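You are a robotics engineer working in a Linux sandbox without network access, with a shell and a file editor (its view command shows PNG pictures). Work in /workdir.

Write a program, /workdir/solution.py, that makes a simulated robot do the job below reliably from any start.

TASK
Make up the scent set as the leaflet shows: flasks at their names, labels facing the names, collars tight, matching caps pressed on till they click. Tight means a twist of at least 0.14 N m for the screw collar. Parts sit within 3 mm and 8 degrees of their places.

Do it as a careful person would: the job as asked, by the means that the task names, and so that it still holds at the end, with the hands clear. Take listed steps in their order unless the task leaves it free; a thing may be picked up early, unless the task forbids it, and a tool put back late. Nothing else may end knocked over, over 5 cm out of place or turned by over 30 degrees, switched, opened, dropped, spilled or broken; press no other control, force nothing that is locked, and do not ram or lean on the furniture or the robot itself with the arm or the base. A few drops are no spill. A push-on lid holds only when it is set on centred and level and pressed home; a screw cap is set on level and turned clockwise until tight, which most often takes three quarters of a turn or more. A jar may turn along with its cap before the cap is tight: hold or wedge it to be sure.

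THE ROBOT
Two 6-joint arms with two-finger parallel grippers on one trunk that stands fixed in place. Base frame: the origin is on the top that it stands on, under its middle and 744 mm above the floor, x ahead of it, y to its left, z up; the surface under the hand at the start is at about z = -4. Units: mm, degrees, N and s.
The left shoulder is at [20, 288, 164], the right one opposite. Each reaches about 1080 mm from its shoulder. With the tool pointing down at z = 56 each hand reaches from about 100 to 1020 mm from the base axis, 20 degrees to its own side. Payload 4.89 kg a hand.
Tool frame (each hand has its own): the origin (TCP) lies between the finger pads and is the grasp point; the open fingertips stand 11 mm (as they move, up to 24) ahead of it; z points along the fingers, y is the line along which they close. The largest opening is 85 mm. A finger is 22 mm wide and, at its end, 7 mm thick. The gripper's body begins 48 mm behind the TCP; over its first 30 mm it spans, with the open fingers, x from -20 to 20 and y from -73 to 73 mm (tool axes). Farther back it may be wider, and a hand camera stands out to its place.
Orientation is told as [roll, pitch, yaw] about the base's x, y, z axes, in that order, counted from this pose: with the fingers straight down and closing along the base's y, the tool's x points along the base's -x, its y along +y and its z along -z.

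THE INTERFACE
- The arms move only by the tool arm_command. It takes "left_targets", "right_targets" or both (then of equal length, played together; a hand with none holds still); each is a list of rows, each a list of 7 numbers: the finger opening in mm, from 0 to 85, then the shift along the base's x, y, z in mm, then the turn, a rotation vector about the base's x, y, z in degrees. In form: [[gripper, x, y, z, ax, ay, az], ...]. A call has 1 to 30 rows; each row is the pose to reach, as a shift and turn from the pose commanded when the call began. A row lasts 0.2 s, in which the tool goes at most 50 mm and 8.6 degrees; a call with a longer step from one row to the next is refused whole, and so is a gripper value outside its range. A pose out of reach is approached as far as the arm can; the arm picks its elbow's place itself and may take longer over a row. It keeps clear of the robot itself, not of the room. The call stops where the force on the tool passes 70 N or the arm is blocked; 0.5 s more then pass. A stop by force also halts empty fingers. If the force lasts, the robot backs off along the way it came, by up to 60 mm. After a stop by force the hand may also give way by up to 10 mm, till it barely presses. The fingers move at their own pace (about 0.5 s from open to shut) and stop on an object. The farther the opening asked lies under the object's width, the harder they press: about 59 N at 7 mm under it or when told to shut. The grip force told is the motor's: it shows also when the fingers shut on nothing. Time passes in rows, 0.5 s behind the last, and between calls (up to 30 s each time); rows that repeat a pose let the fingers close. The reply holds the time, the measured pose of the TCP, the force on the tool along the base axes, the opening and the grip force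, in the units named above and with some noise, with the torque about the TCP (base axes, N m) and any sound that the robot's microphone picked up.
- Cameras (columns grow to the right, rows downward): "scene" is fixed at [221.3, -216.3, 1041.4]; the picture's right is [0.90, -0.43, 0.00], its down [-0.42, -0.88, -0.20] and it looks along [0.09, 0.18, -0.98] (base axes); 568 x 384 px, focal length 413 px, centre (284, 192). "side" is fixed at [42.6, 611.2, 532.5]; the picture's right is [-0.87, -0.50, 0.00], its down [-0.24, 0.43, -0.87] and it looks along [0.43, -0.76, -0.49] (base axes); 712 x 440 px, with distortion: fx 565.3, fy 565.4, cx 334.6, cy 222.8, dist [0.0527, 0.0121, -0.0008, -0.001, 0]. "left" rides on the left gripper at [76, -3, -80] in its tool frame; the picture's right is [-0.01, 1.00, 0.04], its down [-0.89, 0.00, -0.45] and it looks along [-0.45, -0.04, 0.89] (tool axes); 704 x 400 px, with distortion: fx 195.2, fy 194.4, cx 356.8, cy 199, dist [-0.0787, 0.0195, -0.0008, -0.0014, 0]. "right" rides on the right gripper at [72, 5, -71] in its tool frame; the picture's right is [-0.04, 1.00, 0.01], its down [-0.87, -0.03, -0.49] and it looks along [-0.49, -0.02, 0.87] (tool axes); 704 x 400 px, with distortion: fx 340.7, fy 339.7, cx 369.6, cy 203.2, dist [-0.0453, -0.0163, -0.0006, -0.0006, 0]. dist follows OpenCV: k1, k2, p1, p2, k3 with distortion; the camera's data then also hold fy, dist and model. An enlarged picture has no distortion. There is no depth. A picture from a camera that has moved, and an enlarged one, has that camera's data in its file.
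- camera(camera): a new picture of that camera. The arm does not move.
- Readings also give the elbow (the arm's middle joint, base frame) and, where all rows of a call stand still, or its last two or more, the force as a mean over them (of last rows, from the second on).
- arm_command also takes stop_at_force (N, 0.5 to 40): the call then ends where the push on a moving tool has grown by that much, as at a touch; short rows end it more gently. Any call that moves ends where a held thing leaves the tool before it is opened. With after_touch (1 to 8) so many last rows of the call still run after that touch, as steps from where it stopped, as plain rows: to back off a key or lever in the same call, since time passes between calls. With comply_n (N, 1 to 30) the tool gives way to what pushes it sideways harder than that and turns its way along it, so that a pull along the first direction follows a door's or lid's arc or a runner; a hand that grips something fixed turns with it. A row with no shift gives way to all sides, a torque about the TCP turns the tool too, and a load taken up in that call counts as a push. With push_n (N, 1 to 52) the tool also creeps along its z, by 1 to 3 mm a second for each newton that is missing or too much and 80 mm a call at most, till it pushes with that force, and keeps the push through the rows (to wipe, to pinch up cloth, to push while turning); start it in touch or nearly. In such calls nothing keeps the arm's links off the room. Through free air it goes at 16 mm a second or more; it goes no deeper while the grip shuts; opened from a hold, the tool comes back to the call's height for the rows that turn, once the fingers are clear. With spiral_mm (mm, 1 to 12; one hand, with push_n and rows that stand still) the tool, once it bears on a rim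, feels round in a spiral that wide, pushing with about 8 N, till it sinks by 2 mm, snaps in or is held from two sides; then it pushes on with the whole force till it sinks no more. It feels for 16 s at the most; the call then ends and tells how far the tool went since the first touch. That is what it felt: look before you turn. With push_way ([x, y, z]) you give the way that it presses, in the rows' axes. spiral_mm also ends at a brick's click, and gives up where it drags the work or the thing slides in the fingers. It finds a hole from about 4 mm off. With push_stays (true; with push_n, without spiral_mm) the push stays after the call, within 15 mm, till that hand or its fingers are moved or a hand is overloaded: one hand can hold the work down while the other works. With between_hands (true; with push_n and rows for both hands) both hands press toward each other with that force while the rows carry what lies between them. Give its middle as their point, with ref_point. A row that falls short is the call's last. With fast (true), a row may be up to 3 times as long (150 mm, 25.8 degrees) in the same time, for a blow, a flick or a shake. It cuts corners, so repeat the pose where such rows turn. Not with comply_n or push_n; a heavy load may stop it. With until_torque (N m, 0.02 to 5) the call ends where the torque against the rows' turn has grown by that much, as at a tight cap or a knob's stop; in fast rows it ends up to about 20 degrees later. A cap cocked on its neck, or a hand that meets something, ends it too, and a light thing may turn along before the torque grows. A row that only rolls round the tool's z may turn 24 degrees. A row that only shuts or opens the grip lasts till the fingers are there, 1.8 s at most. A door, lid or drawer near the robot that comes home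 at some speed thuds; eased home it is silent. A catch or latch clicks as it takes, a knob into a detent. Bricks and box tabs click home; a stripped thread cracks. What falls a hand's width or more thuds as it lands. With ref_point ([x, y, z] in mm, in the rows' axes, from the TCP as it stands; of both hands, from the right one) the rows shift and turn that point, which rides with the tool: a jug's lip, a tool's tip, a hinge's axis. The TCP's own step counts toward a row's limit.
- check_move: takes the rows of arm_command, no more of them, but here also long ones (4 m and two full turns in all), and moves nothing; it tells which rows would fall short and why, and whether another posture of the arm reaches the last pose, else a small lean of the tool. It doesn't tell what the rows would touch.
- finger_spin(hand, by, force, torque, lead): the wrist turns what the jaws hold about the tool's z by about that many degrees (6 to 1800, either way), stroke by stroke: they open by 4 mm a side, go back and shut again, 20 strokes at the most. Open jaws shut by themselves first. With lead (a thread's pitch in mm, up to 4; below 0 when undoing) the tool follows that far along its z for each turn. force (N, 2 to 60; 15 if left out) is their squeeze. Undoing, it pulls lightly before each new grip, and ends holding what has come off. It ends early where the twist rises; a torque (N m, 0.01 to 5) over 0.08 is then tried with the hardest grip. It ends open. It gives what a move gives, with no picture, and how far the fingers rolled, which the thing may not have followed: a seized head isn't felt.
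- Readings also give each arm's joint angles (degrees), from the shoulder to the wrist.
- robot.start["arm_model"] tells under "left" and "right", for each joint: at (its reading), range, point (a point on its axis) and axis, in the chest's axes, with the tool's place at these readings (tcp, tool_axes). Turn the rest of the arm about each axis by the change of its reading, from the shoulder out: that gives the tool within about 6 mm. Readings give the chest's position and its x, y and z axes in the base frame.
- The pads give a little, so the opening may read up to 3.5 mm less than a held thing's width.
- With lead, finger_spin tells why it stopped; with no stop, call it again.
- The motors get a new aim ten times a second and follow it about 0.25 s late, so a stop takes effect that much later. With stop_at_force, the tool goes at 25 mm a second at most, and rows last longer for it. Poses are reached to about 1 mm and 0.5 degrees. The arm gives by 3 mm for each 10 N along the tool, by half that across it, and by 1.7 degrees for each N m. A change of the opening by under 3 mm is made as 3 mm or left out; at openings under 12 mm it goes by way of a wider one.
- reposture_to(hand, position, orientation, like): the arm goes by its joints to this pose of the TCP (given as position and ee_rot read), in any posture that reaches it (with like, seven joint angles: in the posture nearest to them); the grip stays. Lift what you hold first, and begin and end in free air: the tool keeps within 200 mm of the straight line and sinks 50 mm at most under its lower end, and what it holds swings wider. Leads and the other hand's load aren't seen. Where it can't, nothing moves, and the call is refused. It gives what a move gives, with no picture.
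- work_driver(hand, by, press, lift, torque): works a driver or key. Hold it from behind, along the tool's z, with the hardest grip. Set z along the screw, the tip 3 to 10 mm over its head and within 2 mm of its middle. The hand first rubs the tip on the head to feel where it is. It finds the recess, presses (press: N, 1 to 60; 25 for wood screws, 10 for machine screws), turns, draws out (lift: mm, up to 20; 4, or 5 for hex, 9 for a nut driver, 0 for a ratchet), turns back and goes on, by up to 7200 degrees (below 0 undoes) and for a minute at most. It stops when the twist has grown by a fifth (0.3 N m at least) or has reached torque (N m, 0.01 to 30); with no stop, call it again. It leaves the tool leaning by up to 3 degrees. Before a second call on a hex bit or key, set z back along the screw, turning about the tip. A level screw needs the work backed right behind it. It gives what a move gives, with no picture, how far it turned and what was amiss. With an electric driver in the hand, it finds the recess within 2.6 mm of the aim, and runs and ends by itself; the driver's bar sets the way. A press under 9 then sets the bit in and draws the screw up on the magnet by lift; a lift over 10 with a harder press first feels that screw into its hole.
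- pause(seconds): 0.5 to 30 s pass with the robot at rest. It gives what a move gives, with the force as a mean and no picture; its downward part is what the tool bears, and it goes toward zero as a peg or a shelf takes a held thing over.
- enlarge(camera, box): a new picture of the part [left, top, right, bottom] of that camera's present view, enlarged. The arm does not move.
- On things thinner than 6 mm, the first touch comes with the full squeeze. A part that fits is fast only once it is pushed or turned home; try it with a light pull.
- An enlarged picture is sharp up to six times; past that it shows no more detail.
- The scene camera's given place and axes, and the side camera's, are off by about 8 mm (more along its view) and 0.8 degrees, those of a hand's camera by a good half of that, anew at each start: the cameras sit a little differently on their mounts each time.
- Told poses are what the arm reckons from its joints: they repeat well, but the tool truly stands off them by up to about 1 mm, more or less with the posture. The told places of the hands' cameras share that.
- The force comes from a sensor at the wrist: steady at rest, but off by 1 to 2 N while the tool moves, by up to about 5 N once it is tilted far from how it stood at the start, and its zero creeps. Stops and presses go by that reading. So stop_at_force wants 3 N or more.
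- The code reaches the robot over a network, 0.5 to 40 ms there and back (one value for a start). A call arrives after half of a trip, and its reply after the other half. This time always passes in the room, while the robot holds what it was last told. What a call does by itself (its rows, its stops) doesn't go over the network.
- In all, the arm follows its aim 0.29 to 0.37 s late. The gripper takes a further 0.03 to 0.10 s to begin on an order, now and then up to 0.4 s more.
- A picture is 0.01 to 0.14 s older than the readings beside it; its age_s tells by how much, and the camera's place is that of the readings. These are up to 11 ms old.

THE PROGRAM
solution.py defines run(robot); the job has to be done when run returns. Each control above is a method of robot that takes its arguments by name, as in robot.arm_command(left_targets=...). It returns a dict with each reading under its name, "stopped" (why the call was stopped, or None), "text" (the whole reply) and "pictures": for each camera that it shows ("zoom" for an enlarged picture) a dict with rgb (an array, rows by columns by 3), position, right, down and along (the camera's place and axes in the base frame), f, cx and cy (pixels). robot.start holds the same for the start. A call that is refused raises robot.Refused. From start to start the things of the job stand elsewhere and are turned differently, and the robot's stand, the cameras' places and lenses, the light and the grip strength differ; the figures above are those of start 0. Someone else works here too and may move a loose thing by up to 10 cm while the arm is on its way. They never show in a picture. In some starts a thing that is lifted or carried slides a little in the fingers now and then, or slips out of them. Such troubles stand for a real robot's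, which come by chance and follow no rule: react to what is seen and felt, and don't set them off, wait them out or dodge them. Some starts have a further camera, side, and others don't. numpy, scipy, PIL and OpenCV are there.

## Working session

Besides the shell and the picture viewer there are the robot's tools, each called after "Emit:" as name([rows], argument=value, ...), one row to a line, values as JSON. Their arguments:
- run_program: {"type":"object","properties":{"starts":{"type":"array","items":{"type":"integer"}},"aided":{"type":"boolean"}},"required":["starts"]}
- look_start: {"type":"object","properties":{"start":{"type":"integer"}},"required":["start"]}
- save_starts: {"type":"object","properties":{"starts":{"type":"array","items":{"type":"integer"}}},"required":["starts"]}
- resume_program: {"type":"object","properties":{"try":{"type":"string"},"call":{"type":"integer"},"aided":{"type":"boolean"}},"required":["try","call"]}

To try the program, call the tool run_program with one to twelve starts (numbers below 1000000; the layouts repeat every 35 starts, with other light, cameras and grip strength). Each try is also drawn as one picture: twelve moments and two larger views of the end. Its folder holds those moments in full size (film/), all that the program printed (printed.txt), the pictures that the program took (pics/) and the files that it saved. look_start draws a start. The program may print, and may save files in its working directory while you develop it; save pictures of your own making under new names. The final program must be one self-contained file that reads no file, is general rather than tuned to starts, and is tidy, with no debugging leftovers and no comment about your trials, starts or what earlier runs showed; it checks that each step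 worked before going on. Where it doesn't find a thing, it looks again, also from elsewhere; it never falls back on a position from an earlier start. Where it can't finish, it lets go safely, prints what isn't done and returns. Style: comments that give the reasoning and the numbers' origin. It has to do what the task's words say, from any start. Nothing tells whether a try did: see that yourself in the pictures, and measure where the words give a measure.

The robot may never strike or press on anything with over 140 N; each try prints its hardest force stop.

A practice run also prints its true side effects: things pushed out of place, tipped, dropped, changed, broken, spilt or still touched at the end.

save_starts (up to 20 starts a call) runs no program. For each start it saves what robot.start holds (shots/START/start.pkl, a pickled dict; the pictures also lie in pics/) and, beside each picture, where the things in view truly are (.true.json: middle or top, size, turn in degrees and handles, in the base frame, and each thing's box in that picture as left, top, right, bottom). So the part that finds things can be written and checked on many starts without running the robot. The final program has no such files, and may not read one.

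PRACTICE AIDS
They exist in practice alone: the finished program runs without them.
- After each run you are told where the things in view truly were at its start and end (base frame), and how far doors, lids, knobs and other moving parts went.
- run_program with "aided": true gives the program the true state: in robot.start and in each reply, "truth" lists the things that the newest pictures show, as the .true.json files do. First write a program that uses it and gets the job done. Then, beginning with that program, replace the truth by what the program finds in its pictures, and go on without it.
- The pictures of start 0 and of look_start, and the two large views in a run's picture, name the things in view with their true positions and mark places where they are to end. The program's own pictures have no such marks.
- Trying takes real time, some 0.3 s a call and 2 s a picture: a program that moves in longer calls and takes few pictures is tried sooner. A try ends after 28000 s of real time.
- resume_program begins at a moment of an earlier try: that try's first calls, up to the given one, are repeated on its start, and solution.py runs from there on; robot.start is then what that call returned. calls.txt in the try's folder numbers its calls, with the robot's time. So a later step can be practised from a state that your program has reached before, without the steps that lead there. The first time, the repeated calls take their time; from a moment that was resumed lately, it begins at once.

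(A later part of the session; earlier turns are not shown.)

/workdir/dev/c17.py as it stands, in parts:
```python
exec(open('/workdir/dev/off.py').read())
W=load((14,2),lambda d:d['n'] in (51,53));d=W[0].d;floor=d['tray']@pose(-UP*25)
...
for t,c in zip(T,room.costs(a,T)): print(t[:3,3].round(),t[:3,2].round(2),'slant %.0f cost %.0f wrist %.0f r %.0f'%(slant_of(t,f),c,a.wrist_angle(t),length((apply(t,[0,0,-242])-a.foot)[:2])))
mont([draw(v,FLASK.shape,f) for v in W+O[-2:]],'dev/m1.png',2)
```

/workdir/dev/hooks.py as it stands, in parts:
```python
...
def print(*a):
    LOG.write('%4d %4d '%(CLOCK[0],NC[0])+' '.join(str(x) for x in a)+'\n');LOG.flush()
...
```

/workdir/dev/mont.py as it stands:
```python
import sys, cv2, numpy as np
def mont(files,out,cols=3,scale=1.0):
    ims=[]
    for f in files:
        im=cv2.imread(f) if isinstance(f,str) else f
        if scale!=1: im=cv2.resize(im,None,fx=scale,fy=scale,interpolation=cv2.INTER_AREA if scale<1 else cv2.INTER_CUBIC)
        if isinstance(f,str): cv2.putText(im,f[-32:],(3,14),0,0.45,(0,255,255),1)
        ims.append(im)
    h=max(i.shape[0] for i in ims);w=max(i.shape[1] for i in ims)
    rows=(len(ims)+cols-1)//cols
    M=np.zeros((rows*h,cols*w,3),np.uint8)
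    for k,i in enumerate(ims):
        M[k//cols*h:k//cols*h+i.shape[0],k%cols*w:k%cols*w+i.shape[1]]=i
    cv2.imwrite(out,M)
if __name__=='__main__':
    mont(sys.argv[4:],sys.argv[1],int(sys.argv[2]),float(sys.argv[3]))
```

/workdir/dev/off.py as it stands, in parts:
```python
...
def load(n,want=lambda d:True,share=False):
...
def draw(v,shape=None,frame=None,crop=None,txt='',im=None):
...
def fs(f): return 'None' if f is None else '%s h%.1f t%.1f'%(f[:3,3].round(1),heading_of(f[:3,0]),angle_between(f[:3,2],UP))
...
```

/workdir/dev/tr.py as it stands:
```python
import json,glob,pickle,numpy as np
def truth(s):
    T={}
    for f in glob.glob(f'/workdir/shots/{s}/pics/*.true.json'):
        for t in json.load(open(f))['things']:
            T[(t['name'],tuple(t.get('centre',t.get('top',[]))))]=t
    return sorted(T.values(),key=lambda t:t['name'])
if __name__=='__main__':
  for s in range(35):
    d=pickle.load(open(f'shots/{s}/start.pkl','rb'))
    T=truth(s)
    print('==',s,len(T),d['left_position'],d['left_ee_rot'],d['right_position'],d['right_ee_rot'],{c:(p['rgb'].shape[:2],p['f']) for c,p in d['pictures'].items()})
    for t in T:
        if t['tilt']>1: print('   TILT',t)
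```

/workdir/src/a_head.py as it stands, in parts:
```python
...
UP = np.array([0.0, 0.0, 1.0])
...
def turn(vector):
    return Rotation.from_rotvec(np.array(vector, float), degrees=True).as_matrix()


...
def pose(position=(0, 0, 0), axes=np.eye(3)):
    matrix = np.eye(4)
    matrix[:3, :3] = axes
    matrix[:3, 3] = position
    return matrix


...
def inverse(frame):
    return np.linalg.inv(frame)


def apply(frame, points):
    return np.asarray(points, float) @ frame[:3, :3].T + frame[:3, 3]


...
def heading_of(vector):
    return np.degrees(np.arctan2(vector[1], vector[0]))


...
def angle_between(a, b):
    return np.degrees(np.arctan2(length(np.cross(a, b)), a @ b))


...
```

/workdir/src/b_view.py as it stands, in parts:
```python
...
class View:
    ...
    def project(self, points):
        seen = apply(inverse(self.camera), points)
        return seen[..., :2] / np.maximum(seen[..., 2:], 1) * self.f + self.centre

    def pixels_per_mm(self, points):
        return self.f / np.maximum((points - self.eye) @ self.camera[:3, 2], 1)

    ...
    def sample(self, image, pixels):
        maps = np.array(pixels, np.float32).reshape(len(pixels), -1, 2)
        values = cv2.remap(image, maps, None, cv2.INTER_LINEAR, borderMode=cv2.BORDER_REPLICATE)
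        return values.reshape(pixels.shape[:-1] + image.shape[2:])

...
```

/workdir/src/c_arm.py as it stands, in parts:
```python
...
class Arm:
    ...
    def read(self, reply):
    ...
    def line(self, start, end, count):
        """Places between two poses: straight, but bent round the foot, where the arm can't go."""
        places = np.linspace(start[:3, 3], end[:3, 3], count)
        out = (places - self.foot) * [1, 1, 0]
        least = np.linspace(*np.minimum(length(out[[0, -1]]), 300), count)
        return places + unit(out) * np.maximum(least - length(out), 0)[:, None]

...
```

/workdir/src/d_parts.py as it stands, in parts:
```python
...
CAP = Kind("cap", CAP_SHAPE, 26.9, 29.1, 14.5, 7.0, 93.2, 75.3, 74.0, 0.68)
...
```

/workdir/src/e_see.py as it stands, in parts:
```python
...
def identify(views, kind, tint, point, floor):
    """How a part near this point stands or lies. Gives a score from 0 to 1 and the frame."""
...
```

```bash
cd /workdir && cat > dev/seg.sh <<'E'
#!/bin/sh
# seg.sh run start from to : log lines between two clock values
awk -v a=$3 -v b=$4 '$1>=a && $1<=b' /workdir/runs/$1_start$2/log.txt | sed "s/{'stop_at_force': 5} //; s/  */ /g" | cut -c1-${5:-170}
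E
chmod +x dev/seg.sh; dev/seg.sh 016 0 955 1012; echo; dev/seg.sh 016 0 1075 1200 | grep -v identify; echo; grep -h -B4 "is_down" runs/016_start17/log.txt | tail -32 | cut -c1-150
```

```text
 958 588 identify cap rose [162, 164] [ 438.1 -333.1 13.4] 0.91 [ 437.9 -333.3 6.4] h-1.6 t0.2
 958 590 plan [ 437.9 -333.2 36.4] y-2 l0 cost 0.5 -> [298.2 -36.1 170.9] y43 l0 True
 971 595 pick v167 1.00 d[-0.9 -0.4 0.0] s-2.7
 971 595 pick w 25.6 held [-0.6 -0.2 30.6]
 975 597 see_in_hand v168 0.89 d[ 2.4 -0.0 0.1] r[-0.0 8.7 -0.0]
 975 597 flask v168 0.78 d[ 0.4 -0.1 0.0] r[0.0 0.0 1.4]
 976 599 see_in_hand v169 0.86 d[ 0.5 0.0 -0.3] r[-0.0 1.9 -0.0]
 976 599 flask v169 0.76 d[ 0.6 -0.1 0.0] r[0.0 0.0 1.3]
 980 601 > [296.1, -38.7, 127.4] F [0.6, 0.1, 0.2] w 25.6 {'stopped': 'touch'}
 981 602 > [296.0, -38.6, 127.4] F [0.8, 0.0, 0.6] w 25.6 {'stopped': 'touch'}
 981 603 see_in_hand v170 0.98 d[ 0.2 0.2 -0.1] r[-0.0 0.7 0.0]
 981 603 is_down False gap 6.1
 982 605 see_in_hand v171 0.95 d[-0.3 -0.1 -0.5] r[ 0.0 -0.9 0.0]
 982 605 flask v171 0.76 d[ 0.7 -0.2 0.0] r[0.0 0.0 1.4]
 987 608 > [296.1, -38.1, 127.4] F [0.3, 0.2, 0.7] w 25.6 {'stopped': 'touch'}
 987 609 see_in_hand v172 0.96 d[ 0.5 -0.1 0.7] r[-0.0 1.1 -0.0]
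 987 609 is_down False gap 5.9
1005 610 > {'push_n': 8, 'spiral_mm': 2.5} [296.3, -35.2, 127.6] F [-1.1, -1.9, 8.0] w 25.6 {'the right tool went since the first touch': [-0.1, 2.5, 0.5]}
1005 611 see_in_hand v173 0.98 d[ 0.2 0.0 -0.1] r[-0.0 0.5 0.0]
1005 611 is_down False gap 6.2
1006 613 see_in_hand v174 0.95 d[-0.4 -0.2 -0.4] r[-0.0 -1.4 0.0]
1006 613 flask v174 0.73 d[ 0.7 -0.5 0.0] r[0.0 0.0 0.3]
1011 616 > [296.2, -38.7, 127.4] F [1.0, 0.2, 1.3] w 25.6 {'stopped': 'touch'}
1011 617 see_in_hand v175 0.96 d[0.1 0.2 0.1]
1011 617 is_down False gap 6.3

1075 634 > {'push_n': 8, 'spiral_mm': 2.5} [296.2, -35.8, 127.9] F [-0.1, -1.9, 7.4] w 25.6 {'the right tool went since the first touch': [-0.3, 2.1, 0.4]}
1075 635 see_in_hand v182 0.98 d[-0.2 0.1 0.1] r[-0.0 -0.8 0.0]
1075 635 is_down False gap 6.7
1076 636 rose cap: the cap does not go in
1084 639 > [435.4, -332.4, 39.0] F [0.5, 0.5, 0.4] w 25.6 {'stopped': 'touch'}
1093 653 plan [ 441.4 -333.0 36.3] y58 l0 cost 5.7 -> [298.3 -36.7 170.9] y43 l0 True
1107 658 pick v188 1.00 d[-1.1 0.1 -0.0] s-2.2
1107 658 pick w 26.5 held [-1.3 0.1 30.5]
1111 660 see_in_hand v189 0.93 d[ 3.5 -0.3 -3.5] r[ 0.1 -1.6 0.0]
1111 660 flask v189 0.75 d[ 0.2 -0.6 0.0] r[0.0 0.0 0.6]
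1115 662 > [300.9, -35.1, 125.0] F [0.5, -0.7, 0.8] w 26.5 {'stopped': 'touch'}
1116 663 > [301.0, -35.1, 125.0] F [0.4, -0.1, 1.0] w 26.5 {'stopped': 'touch'}
1116 664 see_in_hand v190 0.99 d[ 0.0 -0.1 0.1] r[0.1 0.2 0.0]
1116 664 is_down False gap 7.0
1117 666 see_in_hand v191 0.95 d[-0.1 0.1 0.4] r[-0.1 -0.3 -0.0]
1117 666 flask v191 0.76 d[ 0.2 -0.5 0.0] r[0.0 0.0 0.6]
1122 669 > [300.5, -34.6, 125.1] F [0.3, -0.7, 1.4] w 26.5 {'stopped': 'touch'}
1122 670 see_in_hand v192 0.98 d[ 0.0 0.3 -0.3] r[-0.0 0.1 -0.0]
1122 670 is_down False gap 7.1
1139 671 > {'push_n': 8, 'spiral_mm': 2.5} [301.1, -32.6, 125.4] F [-1.6, -3.2, 7.5] w 26.5 {'the right tool went since the first touch': [0.4, 2.0, 0.2]}
1139 672 see_in_hand v193 0.97 d[ 0.4 -0.1 0.7] r[ 0.0 1.9 -0.0]
1139 672 is_down False gap 6.7
1141 674 see_in_hand v194 0.95 d[-0.3 -0.1 -0.7] r[-0.1 -1.3 -0.0]
1141 674 flask v194 0.74 d[ 0.5 -0.7 0.0] r[0.0 0.0 0.4]
1145 676 > [301.0, -34.9, 125.2] F [-0.2, 0.0, 0.6] w 26.5 {'stopped': 'touch'}
1146 677 > [301.2, -34.8, 125.2] F [0.1, 0.2, 0.4] w 26.5 {'stopped': 'touch'}
1146 678 see_in_hand v195 0.99 d[0.1 0.1 0.3] r[0.0 0.6 0.0]
1146 678 is_down False gap 6.8
1163 679 > {'push_n': 8, 'spiral_mm': 2.5} [299.0, -34.4, 125.4] F [1.8, -1.4, 8.4] w 26.5 {'the right tool went since the first touch': [-2.3, 0.3, 0.5]}
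1163 680 see_in_hand v196 1.00 d[0.2 0.1 0.0] r[-0.0 0.9 0.0]
1163 680 is_down False gap 7.0
1164 682 see_in_hand v197 0.97 d[-0.4 -0.2 -0.1] r[ 0.1 -1.5 -0.0]
1164 682 flask v197 0.80 d[0.8 0.1 0.0] r[0.0 0.0 0.3]
1170 685 > [300.9, -34.7, 122.0] F [0.4, -0.2, 1.4] w 26.5 {'stopped': 'touch'}
1170 686 see_in_hand v198 0.96 d[0.9 0.1 0.4] r[-0.0 4.2 0.0]
1170 686 is_down False gap 3.3
1187 687 > {'push_n': 8, 'spiral_mm': 2.5} [300.0, -36.4, 121.6] F [0.7, 0.8, 7.9] w 26.5 {'the right tool went since the first touch': [-1.1, -2.0, -0.2]}
1187 688 see_in_hand v199 0.98 d[ 0.2 -0.0 0.3] r[-0.0 1.0 0.0]
1187 688 is_down False gap 2.6
1188 690 see_in_hand v200 0.97 d[-1.2 -0.1 -0.7] r[-0.0 -5.2 -0.0]
1188 690 flask v200 0.77 d[ 0.7 -0.6 0.0] r[0.0 0.0 0.5]
1193 693 > [301.0, -34.1, 125.0] F [0.6, -0.3, 1.7] w 26.5 {'stopped': 'touch'}
1193 694 see_in_hand v201 1.00 d[0.2 0.0 0.1] r[-0.0 0.9 0.0]
1193 694 is_down False gap 6.7

 949  602   see_in_hand v170 1.00 d[ 0.4 -0.1  0.0] r[-0.0  1.4  0.0]
 949  602   is_down False gap 5.4
 951  604   see_in_hand v171 0.95 d[-0.1  0.3  0.2] r[-0.0 -0.6  0.0]
 951  604   flask v171 0.69 d[-0.1 -0.1  0.0] r[0.0 0.0 0.6]
 956  607    > {'stop_at_force': 5} [275.7, -106.2, 121.5] F [0.1, 0.2, -0.3] w 26.8 {'stopped': 'touch'}
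 956  608   see_in_hand v172 0.98 d[ 0.1  0.1 -0.4] r[-0.0  0.7  0.0]
 956  608   is_down False gap 5.6
 973  609    > {'push_n': 8, 'spiral_mm': 2.5} [274.5, -106.9, 117.1] F [-0.7, -0.5, 2.3] w 26.8 {'stopped': 'stopped in row 3 (right hand): it sank a
 973  609   is_down True gap 1.2
--
1001  631   pick w 26.4 held [ 0.1 -0.4 30.2]
1004  633   see_in_hand v180 0.98 d[-0.1  0.3  0.1] r[-0.0 -0.2 -0.0]
1004  633   flask v180 0.78 d[-0.0  0.1  0.0] r[0.0 0.0 1.7]
1009  636    > {'stop_at_force': 5} [284.9, -170.8, 116.3] F [0.0, 0.4, 0.5] w 26.4 {'stopped': 'touch'}
1009  636   is_down True gap -0.0
--
1037  658   pick w 26.8 held [ 0.7 -0.3 29.7]
1040  660   see_in_hand v188 0.99 d[0.5 0.1 0.4] r[0.0 1.8 0.0]
1040  660   flask v188 0.76 d[0.0 0.1 0.0] r[0.0 0.0 0.8]
1045  663    > {'stop_at_force': 5} [292.0, -236.4, 116.4] F [0.2, 0.4, 0.5] w 26.8 {'stopped': 'touch'}
1045  663   is_down True gap 0.3
--
1076  689   see_in_hand v197 0.98 d[ 0.4 -0.2 -0.2] r[-0.0  1.5  0.0]
1076  689   flask v197 0.75 d[0.0 0.3 0.0] r[ 0.0  0.0 -0.5]
1082  692    > {'stop_at_force': 5} [297.9, -301.9, 121.8] F [-0.3, 0.6, -0.2] w 26.4 {'stopped': 'touch'}
1082  693   see_in_hand v198 1.00 d[ 0.1  0.1 -0.1] r[-0.0  0.4  0.0]
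1082  693   is_down False gap 5.9
1083  695   see_in_hand v199 0.98 d[-0.2 -0.1 -0.1] r[ 0.0 -0.8  0.0]
1083  695   flask v199 0.74 d[-0.1  0.2  0.0] r[ 0.0  0.0 -0.2]
1088  698    > {'stop_at_force': 5} [296.9, -302.2, 117.9] F [-0.8, 0.5, 0.0] w 26.4 {'stopped': 'touch'}
1088  699   see_in_hand v200 1.00 d[ 0.5 -0.1  0.2] r[0.0 1.6 0.0]
1088  699   is_down True gap 1.8
```

```bash
cd /workdir && grep -h "pick v.* s" runs/016_start{0,1,10,17,5,7}/log.txt | awk '{print $NF}' | tr '\n' ' '; echo; grep -B3 -A3 "pick w 2[456]" runs/016_start10/log.txt | awk '$1>860 && $1<890' | cut -c1-120; grep -B3 -A3 "pick w 2[456]" runs/016_start1/log.txt | awk '$1>1340 && $1<1370' | cut -c1-120; cat > dev/show.py <<'E'
"""show.py run start:v,v,v start:v ... [crop]: the held part (or whole view)"""
exec(open('/workdir/dev/off.py').read())
ims=[];run=int(sys.argv[1])
for a in sys.argv[2:]:
    s,ns=a.split(':');ns=eval('['+ns+']')
    for v in load((run,int(s)),lambda d:d['n'] in ns):
        if v.tag in('pick','line_up','is_down'):
            c=v.project(apply(v.arm.tool,[0,0,28]));k=400/(75*v.pixels_per_mm(apply(v.arm.tool,[0,0,20])))
            im=cv2.warpAffine(v.raw[...,::-1],np.array([[-k,0,170+c[0]*k],[0,-k,200+c[1]*k]]),(340,400),flags=cv2.INTER_CUBIC)
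            cv2.putText(im,'%s:%d'%(s,v.n),(2,12),0,.42,(0,255,255),1);ims.append(im)
        else: ims.append(cv2.resize(draw(v,txt='%s:%d'%(s,v.n)),None,fx=.7,fy=.7,interpolation=cv2.INTER_AREA))
mont(ims,'dev/m1.png',max(1,1750//max(i.shape[1] for i in ims)))
E
python dev/show.py 16 0:167,168,170,188,189 17:168,169,170,180,198
```

```text
s0.7 s0.2 s-0.8 s0.3 s-1.2 s0.8 s1.3 s0.8 s1.2 s1.5 s1.4 s-2.7 s-2.2 s-0.3 s0.3 s-0.1 s0.2 s0.6 s0.1 s0.2 s0.5 s0.1 s-0.6 s0.3 s0.1 s0.9 s0.6 s1.0 s1.0 s-2.3 s-0.6 s-0.2 s0.1 s-0.1 s0.1 s-0.6 s-0.5 s0.2 s-1.5 s-0.1 s-0.2 s1.0 s0.9 s0.9 s1.1 s-2.6 s-2.3 s-1.1 s0.1 s-0.1 s-0.5 s0.7 s0.1 s0.1 s0.9 s0.5 s0.2 s0.1 s0.4 s2.1 s0.9 s1.9 s1.1 s0.7 s0.9 s-2.0 s0.4 s-0.2 s-2.5 s0.5 s0.9 s0.4 s0.7 s0.3 s0.1 s0.2 s1.1 s1.6 s1.2 s1.7 s1.2 s1.3 s-0.3 s0.6 s0.7 s-0.1 s1.0 s1.2 s0.1 s0.4 s0.5 s-1.4 s0.7 s0.3 s0.9 s0.9 s1.0 s-2.0 s-0.1 s0.3 
 866  485   identify cap rose [150, 152] [ 396.0 -246.6   15.2] 0.90 [ 395.2 -245.7    7.7] h2.1 t0.9
 866  487   plan [ 395.2 -245.5   37.4] y2 l0 cost 0.0 -> [305.3  -2.5 165.4] y47 l0 True
 878  492   pick v155 1.00 d[-0.8  0.3 -0.0] s-2.6
 878  492   pick w 24.7 held [-0.7  0.2 29.6]
 881  494   see_in_hand v156 0.95 d[ 2.0 -0.3 -0.7] r[0.0 7.7 0.0]
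 881  494   flask v156 0.80 d[ 0.1 -0.0  0.0] r[ 0.0  0.0 -0.6]
 883  496   see_in_hand v157 0.96 d[ 1.7 -0.3 -2.8] r[ 0.0 -7.6  0.0]
1347  879   identify cap rose [311, 313] [ 368.6 -320.6   11.2] 0.90 [ 368.1 -317.9    4.5] h-1.2 t0.7
1347  881   plan [ 368.0 -317.7   34.3] y-1 l0 cost 0.0 -> [293.5 103.4 164.7] y59 l0 True
1360  886   pick v316 1.00 d[-1.4  0.2  0.0] s-2.3
1360  886   pick w 24.8 held [-1.0  0.2 30.2]
1364  888   see_in_hand v317 0.93 d[-1.1 -0.1  0.1] r[ 0.0 -4.1  0.0]
1364  888   flask v317 0.78 d[ 0.0 -0.1  0.0] r[0.0 0.0 0.1]
1369  891    > {'stop_at_force': 5} [293.8, 103.5, 121.6] F [0.2, -0.4, 0.5] w 24.8 {'stopped': 'touch'}
```

View /workdir/dev/m1.png

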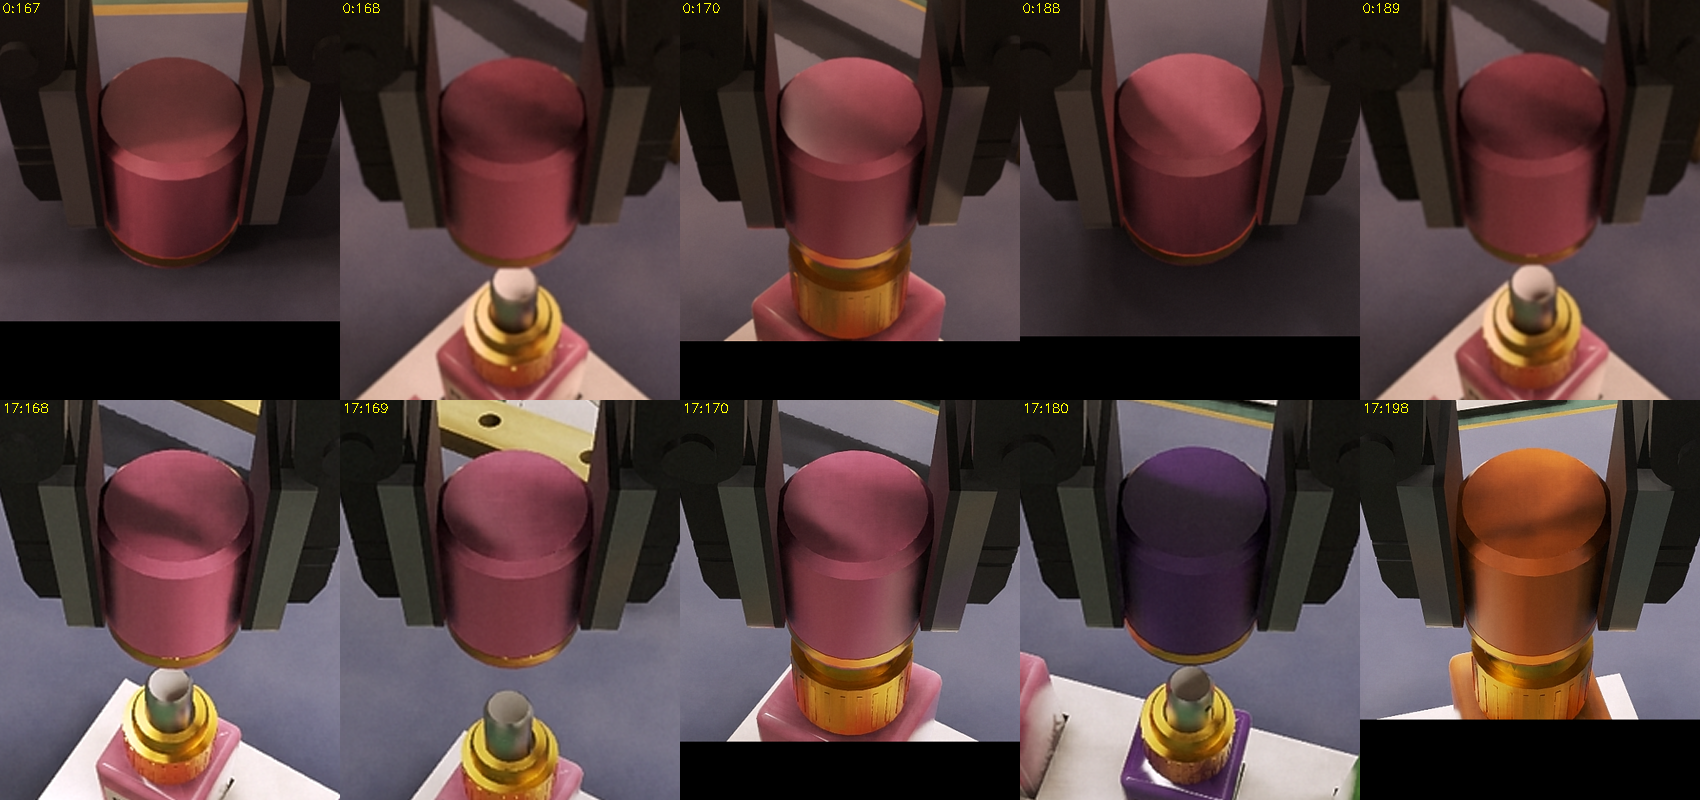

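```bash
cd /workdir && cat > dev/c18.py <<'E'
exec(open('/workdir/dev/off.py').read())
import re
# side profile of lying caps: rectify the axial plane that faces the camera
ims=[]
def prof(v,f,txt):
    e=apply(inverse(f),v.eye);g=f@pose(axes=turn(UP*heading_of(e)))
    z,y=np.mgrid[32:-4:-.08,-17:17:.08]
    im=np.uint8(np.clip(v.sample(np.float32(v.raw),v.project(apply(g,np.dstack([0*z,y,z])))),0,255))[...,::-1].copy()
    for zz in range(0,31,5): cv2.line(im,(0,int((32-zz)/.08)),(25,int((32-zz)/.08)),(0,255,255));cv2.line(im,(400,int((32-zz)/.08)),(425,int((32-zz)/.08)),(0,255,255))
    for yy in (-13.45,13.45): cv2.line(im,(int((17+yy)/.08),0),(int((17+yy)/.08),40),(0,255,255));cv2.line(im,(int((17+yy)/.08),415),(int((17+yy)/.08),450),(0,255,255))
    cv2.putText(im,'%s el %.0f'%(txt,90-angle_between(e-[0,0,14],UP)),(60,12),0,.42,(0,255,255),1);return im
for ns,P in (([189,191],[339,-457,16.]),([195,197],[333.6,-282.8,21.6])):
    W=load((14,14),lambda d:d['n'] in ns);d=W[0].d
    sc,f=identify(W,CAP,'lime',np.array(P),d['tray']@pose(-UP*25));print(sc,fs(f))
    ims+=[prof(v,f,v.n) for v in W+load((14,14),lambda d:d['n'] in (ns[1]+2,ns[1]+3))]
mont(ims,'dev/m1.png',4)
E
python dev/c18.py
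```

```text
0.8692952605404467 [ 335.6 -444.5   10.9] h12.9 t91.0
0.8998544581874494 [ 321.8 -272.6   22.3] h53.7 t89.6
```

```bash
cd /workdir && wc -l src/*.py && cat src/a_head.py src/b_view.py
```

```text
  107 src/a_head.py
  307 src/b_view.py
  174 src/c_arm.py
   84 src/d_parts.py
  225 src/e_see.py
   69 src/f_grasp.py
  193 src/g_bench.py
  366 src/h_job.py
 1525 total
"""Make up the scent set: flasks into the tray, then pumps, collars and caps.

Units are mm, degrees and N. A pose is a 4 x 4 matrix in the base frame.
"""
import contextlib
import copy
import itertools
from collections import namedtuple
from functools import cache, cached_property

import cv2
import numpy as np
from scipy import ndimage, signal
from scipy.spatial import ConvexHull
from scipy.spatial.transform import Rotation


class Failed(Exception):
    """A step did not work; the message says what was seen or felt."""


class BeyondArm(Failed):
    """The arm at work can't find or reach a part; the other arm may."""


# ---------------------------------------------------------------- geometry

UP = np.array([0.0, 0.0, 1.0])
TOOL_DOWN = np.diag([-1.0, 1.0, -1.0])  # the tool's axes at roll, pitch, yaw = 0


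def turn(vector):
    return Rotation.from_rotvec(np.array(vector, float), degrees=True).as_matrix()


def turn_vector(axes):
    return Rotation.from_matrix(axes).as_rotvec(degrees=True)


def pose(position=(0, 0, 0), axes=np.eye(3)):
    matrix = np.eye(4)
    matrix[:3, :3] = axes
    matrix[:3, 3] = position
    return matrix


def shifted(frame, shift):
    return pose(frame[:3, 3] + shift, frame[:3, :3])


def rigid(frame):
    """The frame without the scale that a thing's frame carries."""
    return pose(frame[:3, 3], frame[:3, :3] / length(frame[:3, 0]))


def inverse(frame):
    return np.linalg.inv(frame)


def apply(frame, points):
    return np.asarray(points, float) @ frame[:3, :3].T + frame[:3, 3]


def length(vector):
    return np.linalg.norm(vector, axis=-1)


def unit(vector):
    return vector / np.maximum(length(vector), 1e-9)[..., None]


def level(heading):
    """The level unit vector with this heading."""
    return turn(UP * heading)[:, 0]


def heading_of(vector):
    return np.degrees(np.arctan2(vector[1], vector[0]))


def wrap(angle, period=360):
    return (angle + period / 2) % period - period / 2


def swing(start, end):
    """The rotation vector of the shortest turn between two directions."""
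    return unit(np.cross(start, end)) * angle_between(start, end)


def angle_between(a, b):
    return np.degrees(np.arctan2(length(np.cross(a, b)), a @ b))


def tool_axes(yaw, lean=(0, 0, 0)):
    """Fingers down, turned by yaw, then leant by a level rotation vector."""
    return turn(lean) @ turn(UP * yaw) @ TOOL_DOWN


def yaw_and_lean(frame):
    lean = swing(-UP, frame[:3, 2])
    return heading_of(-turn(lean).T @ frame[:3, 0]), lean


def box_corners(x, y, z):
    return np.array(list(itertools.product(x, y, z)), float)


# ---------------------------------------------------------------- shapes

def ring(radius, z, corners=32):
    angles = np.arange(corners) * 2 * np.pi / corners
    return np.column_stack([radius * np.cos(angles), radius * np.sin(angles), [z] * corners])


def rectangle(x, y, z):
    return np.array([(x[0], y[0], z), (x[1], y[0], z), (x[1], y[1], z), (x[0], y[1], z)], float)


def lathed(*profile):
    """The points of a convex solid of revolution, from (radius, z) pairs."""
    return np.vstack([ring(radius, z) for radius, z in profile])


def hidden_by(faces, points, eye):
    """Which points a convex solid, given by its faces' equations, hides from the eye."""
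    start = points @ faces[:, :3].T + faces[:, 3]
    rate = (eye - points) @ faces[:, :3].T + 1e-9
    crossing = -start / rate
    enter = np.where(rate < 0, crossing, 0).max(1)
    leave = np.where(rate > 0, crossing, 1).min(1)
    return np.maximum(enter, 0) < leave


class Shape:
    """Convex pieces, and flat loops (anticlockwise from outside) that are drawn on them."""

    def __init__(self, pieces, loops=(), spacing=1.5):
        self.pieces, self.loops, self.points = pieces, loops, np.vstack(pieces)
        self.faces, edges = [], []
        for piece in self.pieces:
            hull = ConvexHull(piece)
            self.faces.append(np.unique(hull.equations.round(4), axis=0))
            normals = hull.equations[:, :3]
            for face, corner in np.ndindex(hull.neighbors.shape):
                other = hull.neighbors[face, corner]
                if face < other and normals[face] @ normals[other] < 0.999:
                    ends = piece[np.delete(hull.simplices[face], corner)]
                    edges.append((*ends, normals[face], normals[other]))
        for loop in loops:
            normal = unit(np.cross(loop[1] - loop[0], loop[2] - loop[1]))
            edges += [(a, b, normal, normal) for a, b in zip(loop, np.roll(loop, -1, axis=0))]
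        samples = []
        for a, b, left, right in edges:
            count = max(round(length(b - a) / spacing), 1)
            samples += [(a + (b - a) * (i + 0.5) / count, unit(b - a), left, right)
                        for i in range(count)]
        self.samples = np.array(samples)

    def hides(self, points, eye, margin=0.0):
        return np.any([hidden_by(faces - [0, 0, 0, margin], points, eye)
                       for faces in self.faces], axis=0)

    def outline(self, eye):
        """Points and tangents of the silhouette, creases and loops that the eye sees."""
        points, tangents, left, right = self.samples.transpose(1, 0, 2)
        sight = unit(eye - points)
        facing = [(normal * sight).sum(1) for normal in (left, right)]
        bend = (left * right).sum(1)
        drawn = ((bend < 0.5) | (bend > 0.999)) & (np.minimum(*facing) > 0.15)
        keep = np.flatnonzero((facing[0] * facing[1] < 0) | drawn)
        keep = keep[~self.hides(points[keep], eye, margin=-0.1)]
        return points[keep], tangents[keep]


def lowest(shape, frame):
    return apply(frame, shape.points)[:, 2].min()


def tip_ahead(opening):
    """How far the fingertips stand ahead of the TCP: they swing out from 11 to 24 mm."""
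    return np.interp(opening, [0, 27, 40, 60, 85], [24.3, 23.0, 21.6, 18.2, 11.0])


def finger_pieces(opening):
    """Pads, finger backs and knuckles of both fingers, in the tool's frame."""
    inner, tip = opening / 2, tip_ahead(opening)
    pad = box_corners([-11, 11], [inner, inner + 7], [tip - 38, tip])
    back = np.vstack([box_corners([-9, 9], [inner, inner + 8], [tip - 2]),
                      box_corners([-9, 9], [inner, inner + 15], [tip - 36])])
    knuckle = np.vstack([box_corners([-14, 14], [inner, inner + 31], [tip - 56, tip - 40]),
                         box_corners([-20, 20], [0, 38 + inner * 0.8], [-75, -50])])
    return [piece * [1, side, 1] for piece in (pad, back, knuckle) for side in (1, -1)]


# ---------------------------------------------------------------- pictures

def camera_pose(picture):
    axes = np.column_stack([picture["right"], picture["down"], picture["along"]])
    return pose(picture["position"], Rotation.from_matrix(axes).as_matrix())


class View:
    """An undistorted picture from a hand's camera."""

    def __init__(self, picture, arm):
        self.arm, self.told = arm, camera_pose(picture)
        fingers = Shape(finger_pieces(arm.width), spacing=100)
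        self.blockers = [(fingers, self.told @ inverse(arm.mount))]
        self.f, self.centre = picture["f"], np.array([picture["cx"], picture["cy"]]) - 0.5
        self.rgb = cv2.GaussianBlur(picture["rgb"].astype(np.float32), (0, 0), 0.8)
        self.size = np.array(self.rgb.shape[1::-1])

    def behind(self, things):
        """The same view, minding that these (shape, frame) pairs hide what is behind them."""
        view = copy.copy(self)
        view.blockers = self.blockers + things
        return view

    @cached_property
    def hsv(self):
        return cv2.split(cv2.cvtColor(self.rgb / self.arm.white, cv2.COLOR_RGB2HSV))

    @property
    def camera(self):
        return self.told @ self.arm.camera_error

    @property
    def eye(self):
        return self.camera[:3, 3]

    def project(self, points):
        seen = apply(inverse(self.camera), points)
        return seen[..., :2] / np.maximum(seen[..., 2:], 1) * self.f + self.centre

    def pixels_per_mm(self, points):
        return self.f / np.maximum((points - self.eye) @ self.camera[:3, 2], 1)

    def at_height(self, pixel, z):
        ray = self.camera[:3, :3] @ [*((pixel - self.centre) / self.f), 1]
        return self.eye + ray * (z - self.eye[2]) / ray[2]

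    def sees(self, points):
        pixels = self.project(points)
        seen = ((pixels > 3) & (pixels < self.size - 4)).all(1)
        for shape, frame in self.blockers:
            back = inverse(frame)
            seen[seen] = ~shape.hides(apply(back, points[seen]), apply(back, self.eye), 0.7)
        return seen

    def unblocked(self):
        """A mask of the pixels that nothing known hides, without the picture's border."""
        blocked = np.any([self.silhouette(*thing) for thing in self.blockers], axis=0)
        return np.pad(np.float32(~blocked)[1:-1, 1:-1], 1)

    def sample(self, image, pixels):
        maps = np.array(pixels, np.float32).reshape(len(pixels), -1, 2)
        values = cv2.remap(image, maps, None, cv2.INTER_LINEAR, borderMode=cv2.BORDER_REPLICATE)
        return values.reshape(pixels.shape[:-1] + image.shape[2:])

    def colours_at(self, points):
        return self.sample(self.rgb, self.project(points)) / self.arm.white

    def silhouette(self, shape, frame, zoom=1.0, corner=(0, 0), size=None):
        mask = np.zeros((self.size if size is None else size)[::-1], np.uint8)
        for piece in shape.pieces:
            pixels = (self.project(apply(frame, piece)) + 0.5) * zoom - 0.5 - corner
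            hull = cv2.convexHull(np.round(np.clip(pixels, -9999, 9999) * 16).astype(np.int32))
            cv2.fillConvexPoly(mask, hull, 1, shift=4)
        return mask

    def edges(self, shape, frame, reach):
        """Look across the shape's outline, by reach to each side, for steps in colour."""
        local, tangents = shape.outline(apply(inverse(frame), self.eye))
        seen = self.sees(apply(frame, local))
        local, tangents = local[seen], tangents[seen]
        if len(local) < 8:
            return None
        points = apply(frame, local)
        pixels, density = self.project(points), self.pixels_per_mm(points)
        along = unit(self.project(apply(frame, local + 0.1 * tangents)) - pixels)
        across = along[:, ::-1] * [1, -1]
        half = int(reach * density.max()) + 3
        offsets = np.arange(-half - 1, half + 2)
        line = pixels[:, None] + offsets[:, None] * across[:, None]
        colours = np.mean([self.sample(self.rgb, line + (side * density[:, None] * along)[:, None])
                           for side in (-0.5, 0, 0.5)], axis=0)
        # The plain step places an edge without bias; as a share of the brightness, it
        # rates edges in shade and in light alike.
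        change = colours[:, 2:] - colours[:, :-2]
        step = length(change)
        contrast = length(change / (colours[:, 1:-1] + 20))[:, 1:-1]
        before, at, after = step[:, :-2], step[:, 1:-1], step[:, 2:]
        peaks = (at >= before) & (at > after) & (contrast > 0.035)
        place = offsets[2:-2] + (before - after) / np.minimum(2 * (before - 2 * at + after), -1e-6)
        away = place / (reach * density[:, None] + 1)
        worth = np.where(peaks, np.sqrt(contrast) * np.exp(-np.minimum(away ** 2, 50)), 0)
        best = np.arange(len(local)), worth.argmax(1)
        strength = np.where(peaks[best], np.minimum(contrast[best] / 0.12, 1), 0)
        found = pixels + across * np.where(peaks[best], place[best], 0)[:, None]
        return Edges(self, local, found, across / density[:, None], strength)


class Edges:
    """Where one view shows the edges that belong to points of a shape."""

    def __init__(self, view, points, pixels, mm_across, strength):
        self.view, self.points, self.pixels = view, points, pixels
        self.mm_across, self.strength = mm_across, strength

    def misses(self, frame):
        pixels = self.view.project(apply(frame, self.points))
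        return ((pixels - self.pixels) * self.mm_across).sum(1)


def varied(frame, change, about=None):
    """The frame after a shift, a turn and a growth (percent). They are told in the pose
    'about', or else along the base's axes from the frame's origin."""
    about = pose(frame[:3, 3]) if about is None else rigid(about)
    step = pose(change[:3], turn(change[3:6]) * (1 + change[6] / 100))
    return about @ step @ inverse(about) @ frame


NEAR = 4, 3, 2, 1.2, 0.7, 0.6  # how far a fit looks for edges, round by round


def fit(views, shape, frame, spread, reaches=NEAR, about=None):
    """Move the shape till its outline lies on the views' edges.

    spread tells how far the first guess may be off in each entry of varied(); 0 is fixed.
    Gives the support (the share of the outline that has an edge under it) and the frame.
    """
    basis = np.diag(np.array(spread, float))[:, np.flatnonzero(spread)]
    state = np.zeros(basis.shape[1])

    def at(state):
        return varied(frame, basis @ state, about)

    for reach in reaches:
        found = [edges for view in views if (edges := view.edges(shape, at(state), reach))]
        if not found:
            return 0.0, frame

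        def misses(state):
            moved = at(state)
            return np.concatenate([edges.misses(moved) for edges in found])

        strength = np.concatenate([edges.strength for edges in found])
        state = solve(misses, state, strength, reach / 3)
    return np.mean(strength * (np.abs(misses(state)) < reaches[-1] * 0.8)), at(state)


def fit_nearby(views, shape, frame, spread, changes, reaches=NEAR, about=None):
    """Like fit, but unless that sits well at once, also from these changes of the frame."""
    trials = []
    for change in ([0] * 7, *changes):
        trials.append(fit(views, shape, varied(frame, change, about), spread, reaches, about))
        if trials[-1][0] > 0.85:
            break
    return best_of(trials)


def each_way(*steps):
    """Changes for varied(): one step at a time, forth and back."""
    changes = np.eye(7)[:len(steps)] * np.array(steps)[:, None]
    return [sign * change for change in changes if change.any() for sign in (1, -1)]


def solve(misses, state, strength, tolerance):
    """Gauss-Newton with Cauchy weights; the state has a unit prior about zero."""
    for _ in range(4):
        miss = misses(state)
        slopes = np.column_stack([(misses(state + step) - miss) * 100
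                                  for step in np.eye(len(state)) / 100])
        weighted = slopes.T * strength / (1 + (miss / tolerance) ** 2)
        state = state - np.linalg.solve(weighted @ slopes + 0.2 * np.eye(len(state)),
                                        weighted @ miss + 0.2 * state)
    return state


def slide(view, shape, frames, evidence, reach, grain=1.0):
    """Slide each frame level to where its silhouette best covers the evidence.

    evidence is a picture from 0 to 1. Gives a (score, frame) pair for each frame; the score is
    the mean evidence inside the silhouette less that in a band round it, as far as seen.
    """
    middle = shape.points.mean(0)
    zoom = 1 / (grain * view.pixels_per_mm(apply(frames[0], middle)))
    clear = view.unblocked()
    layers = [cv2.resize(np.float32(layer), None, fx=zoom, fy=zoom, interpolation=cv2.INTER_AREA)
              for layer in (evidence * clear, clear)]
    play, results = int(reach / grain), []
    for frame in frames:
        pixels = np.clip(view.project(apply(frame, shape.points)), -view.size, 2 * view.size)
        corner = (pixels.min(0) * zoom).astype(int) - 6
        size = (pixels.max(0) * zoom).astype(int) + 7 - corner
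        inside = np.float32(view.silhouette(shape, frame, zoom, corner, size))
        band = cv2.dilate(inside, np.ones((9, 9))) - inside
        cut = np.column_stack([np.eye(2), play - corner])
        windows = [cv2.warpAffine(layer, cut, tuple(size + 2 * play)) for layer in layers]
        means = []
        for area in (inside, band):
            total, seen = (cv2.matchTemplate(window, area, cv2.TM_CCORR) for window in windows)
            means.append(total / np.maximum(seen, area.sum() / 2 + 1))
        _, score, _, best = cv2.minMaxLoc(means[0] - 0.7 * means[1])
        old = apply(frame, middle)
        new = view.at_height(view.project(old) + (np.array(best) - play) / zoom, old[2])
        results.append((score, shifted(frame, new - old)))
    return results


def best_of(results):
    return max(results, key=lambda result: result[0])
```

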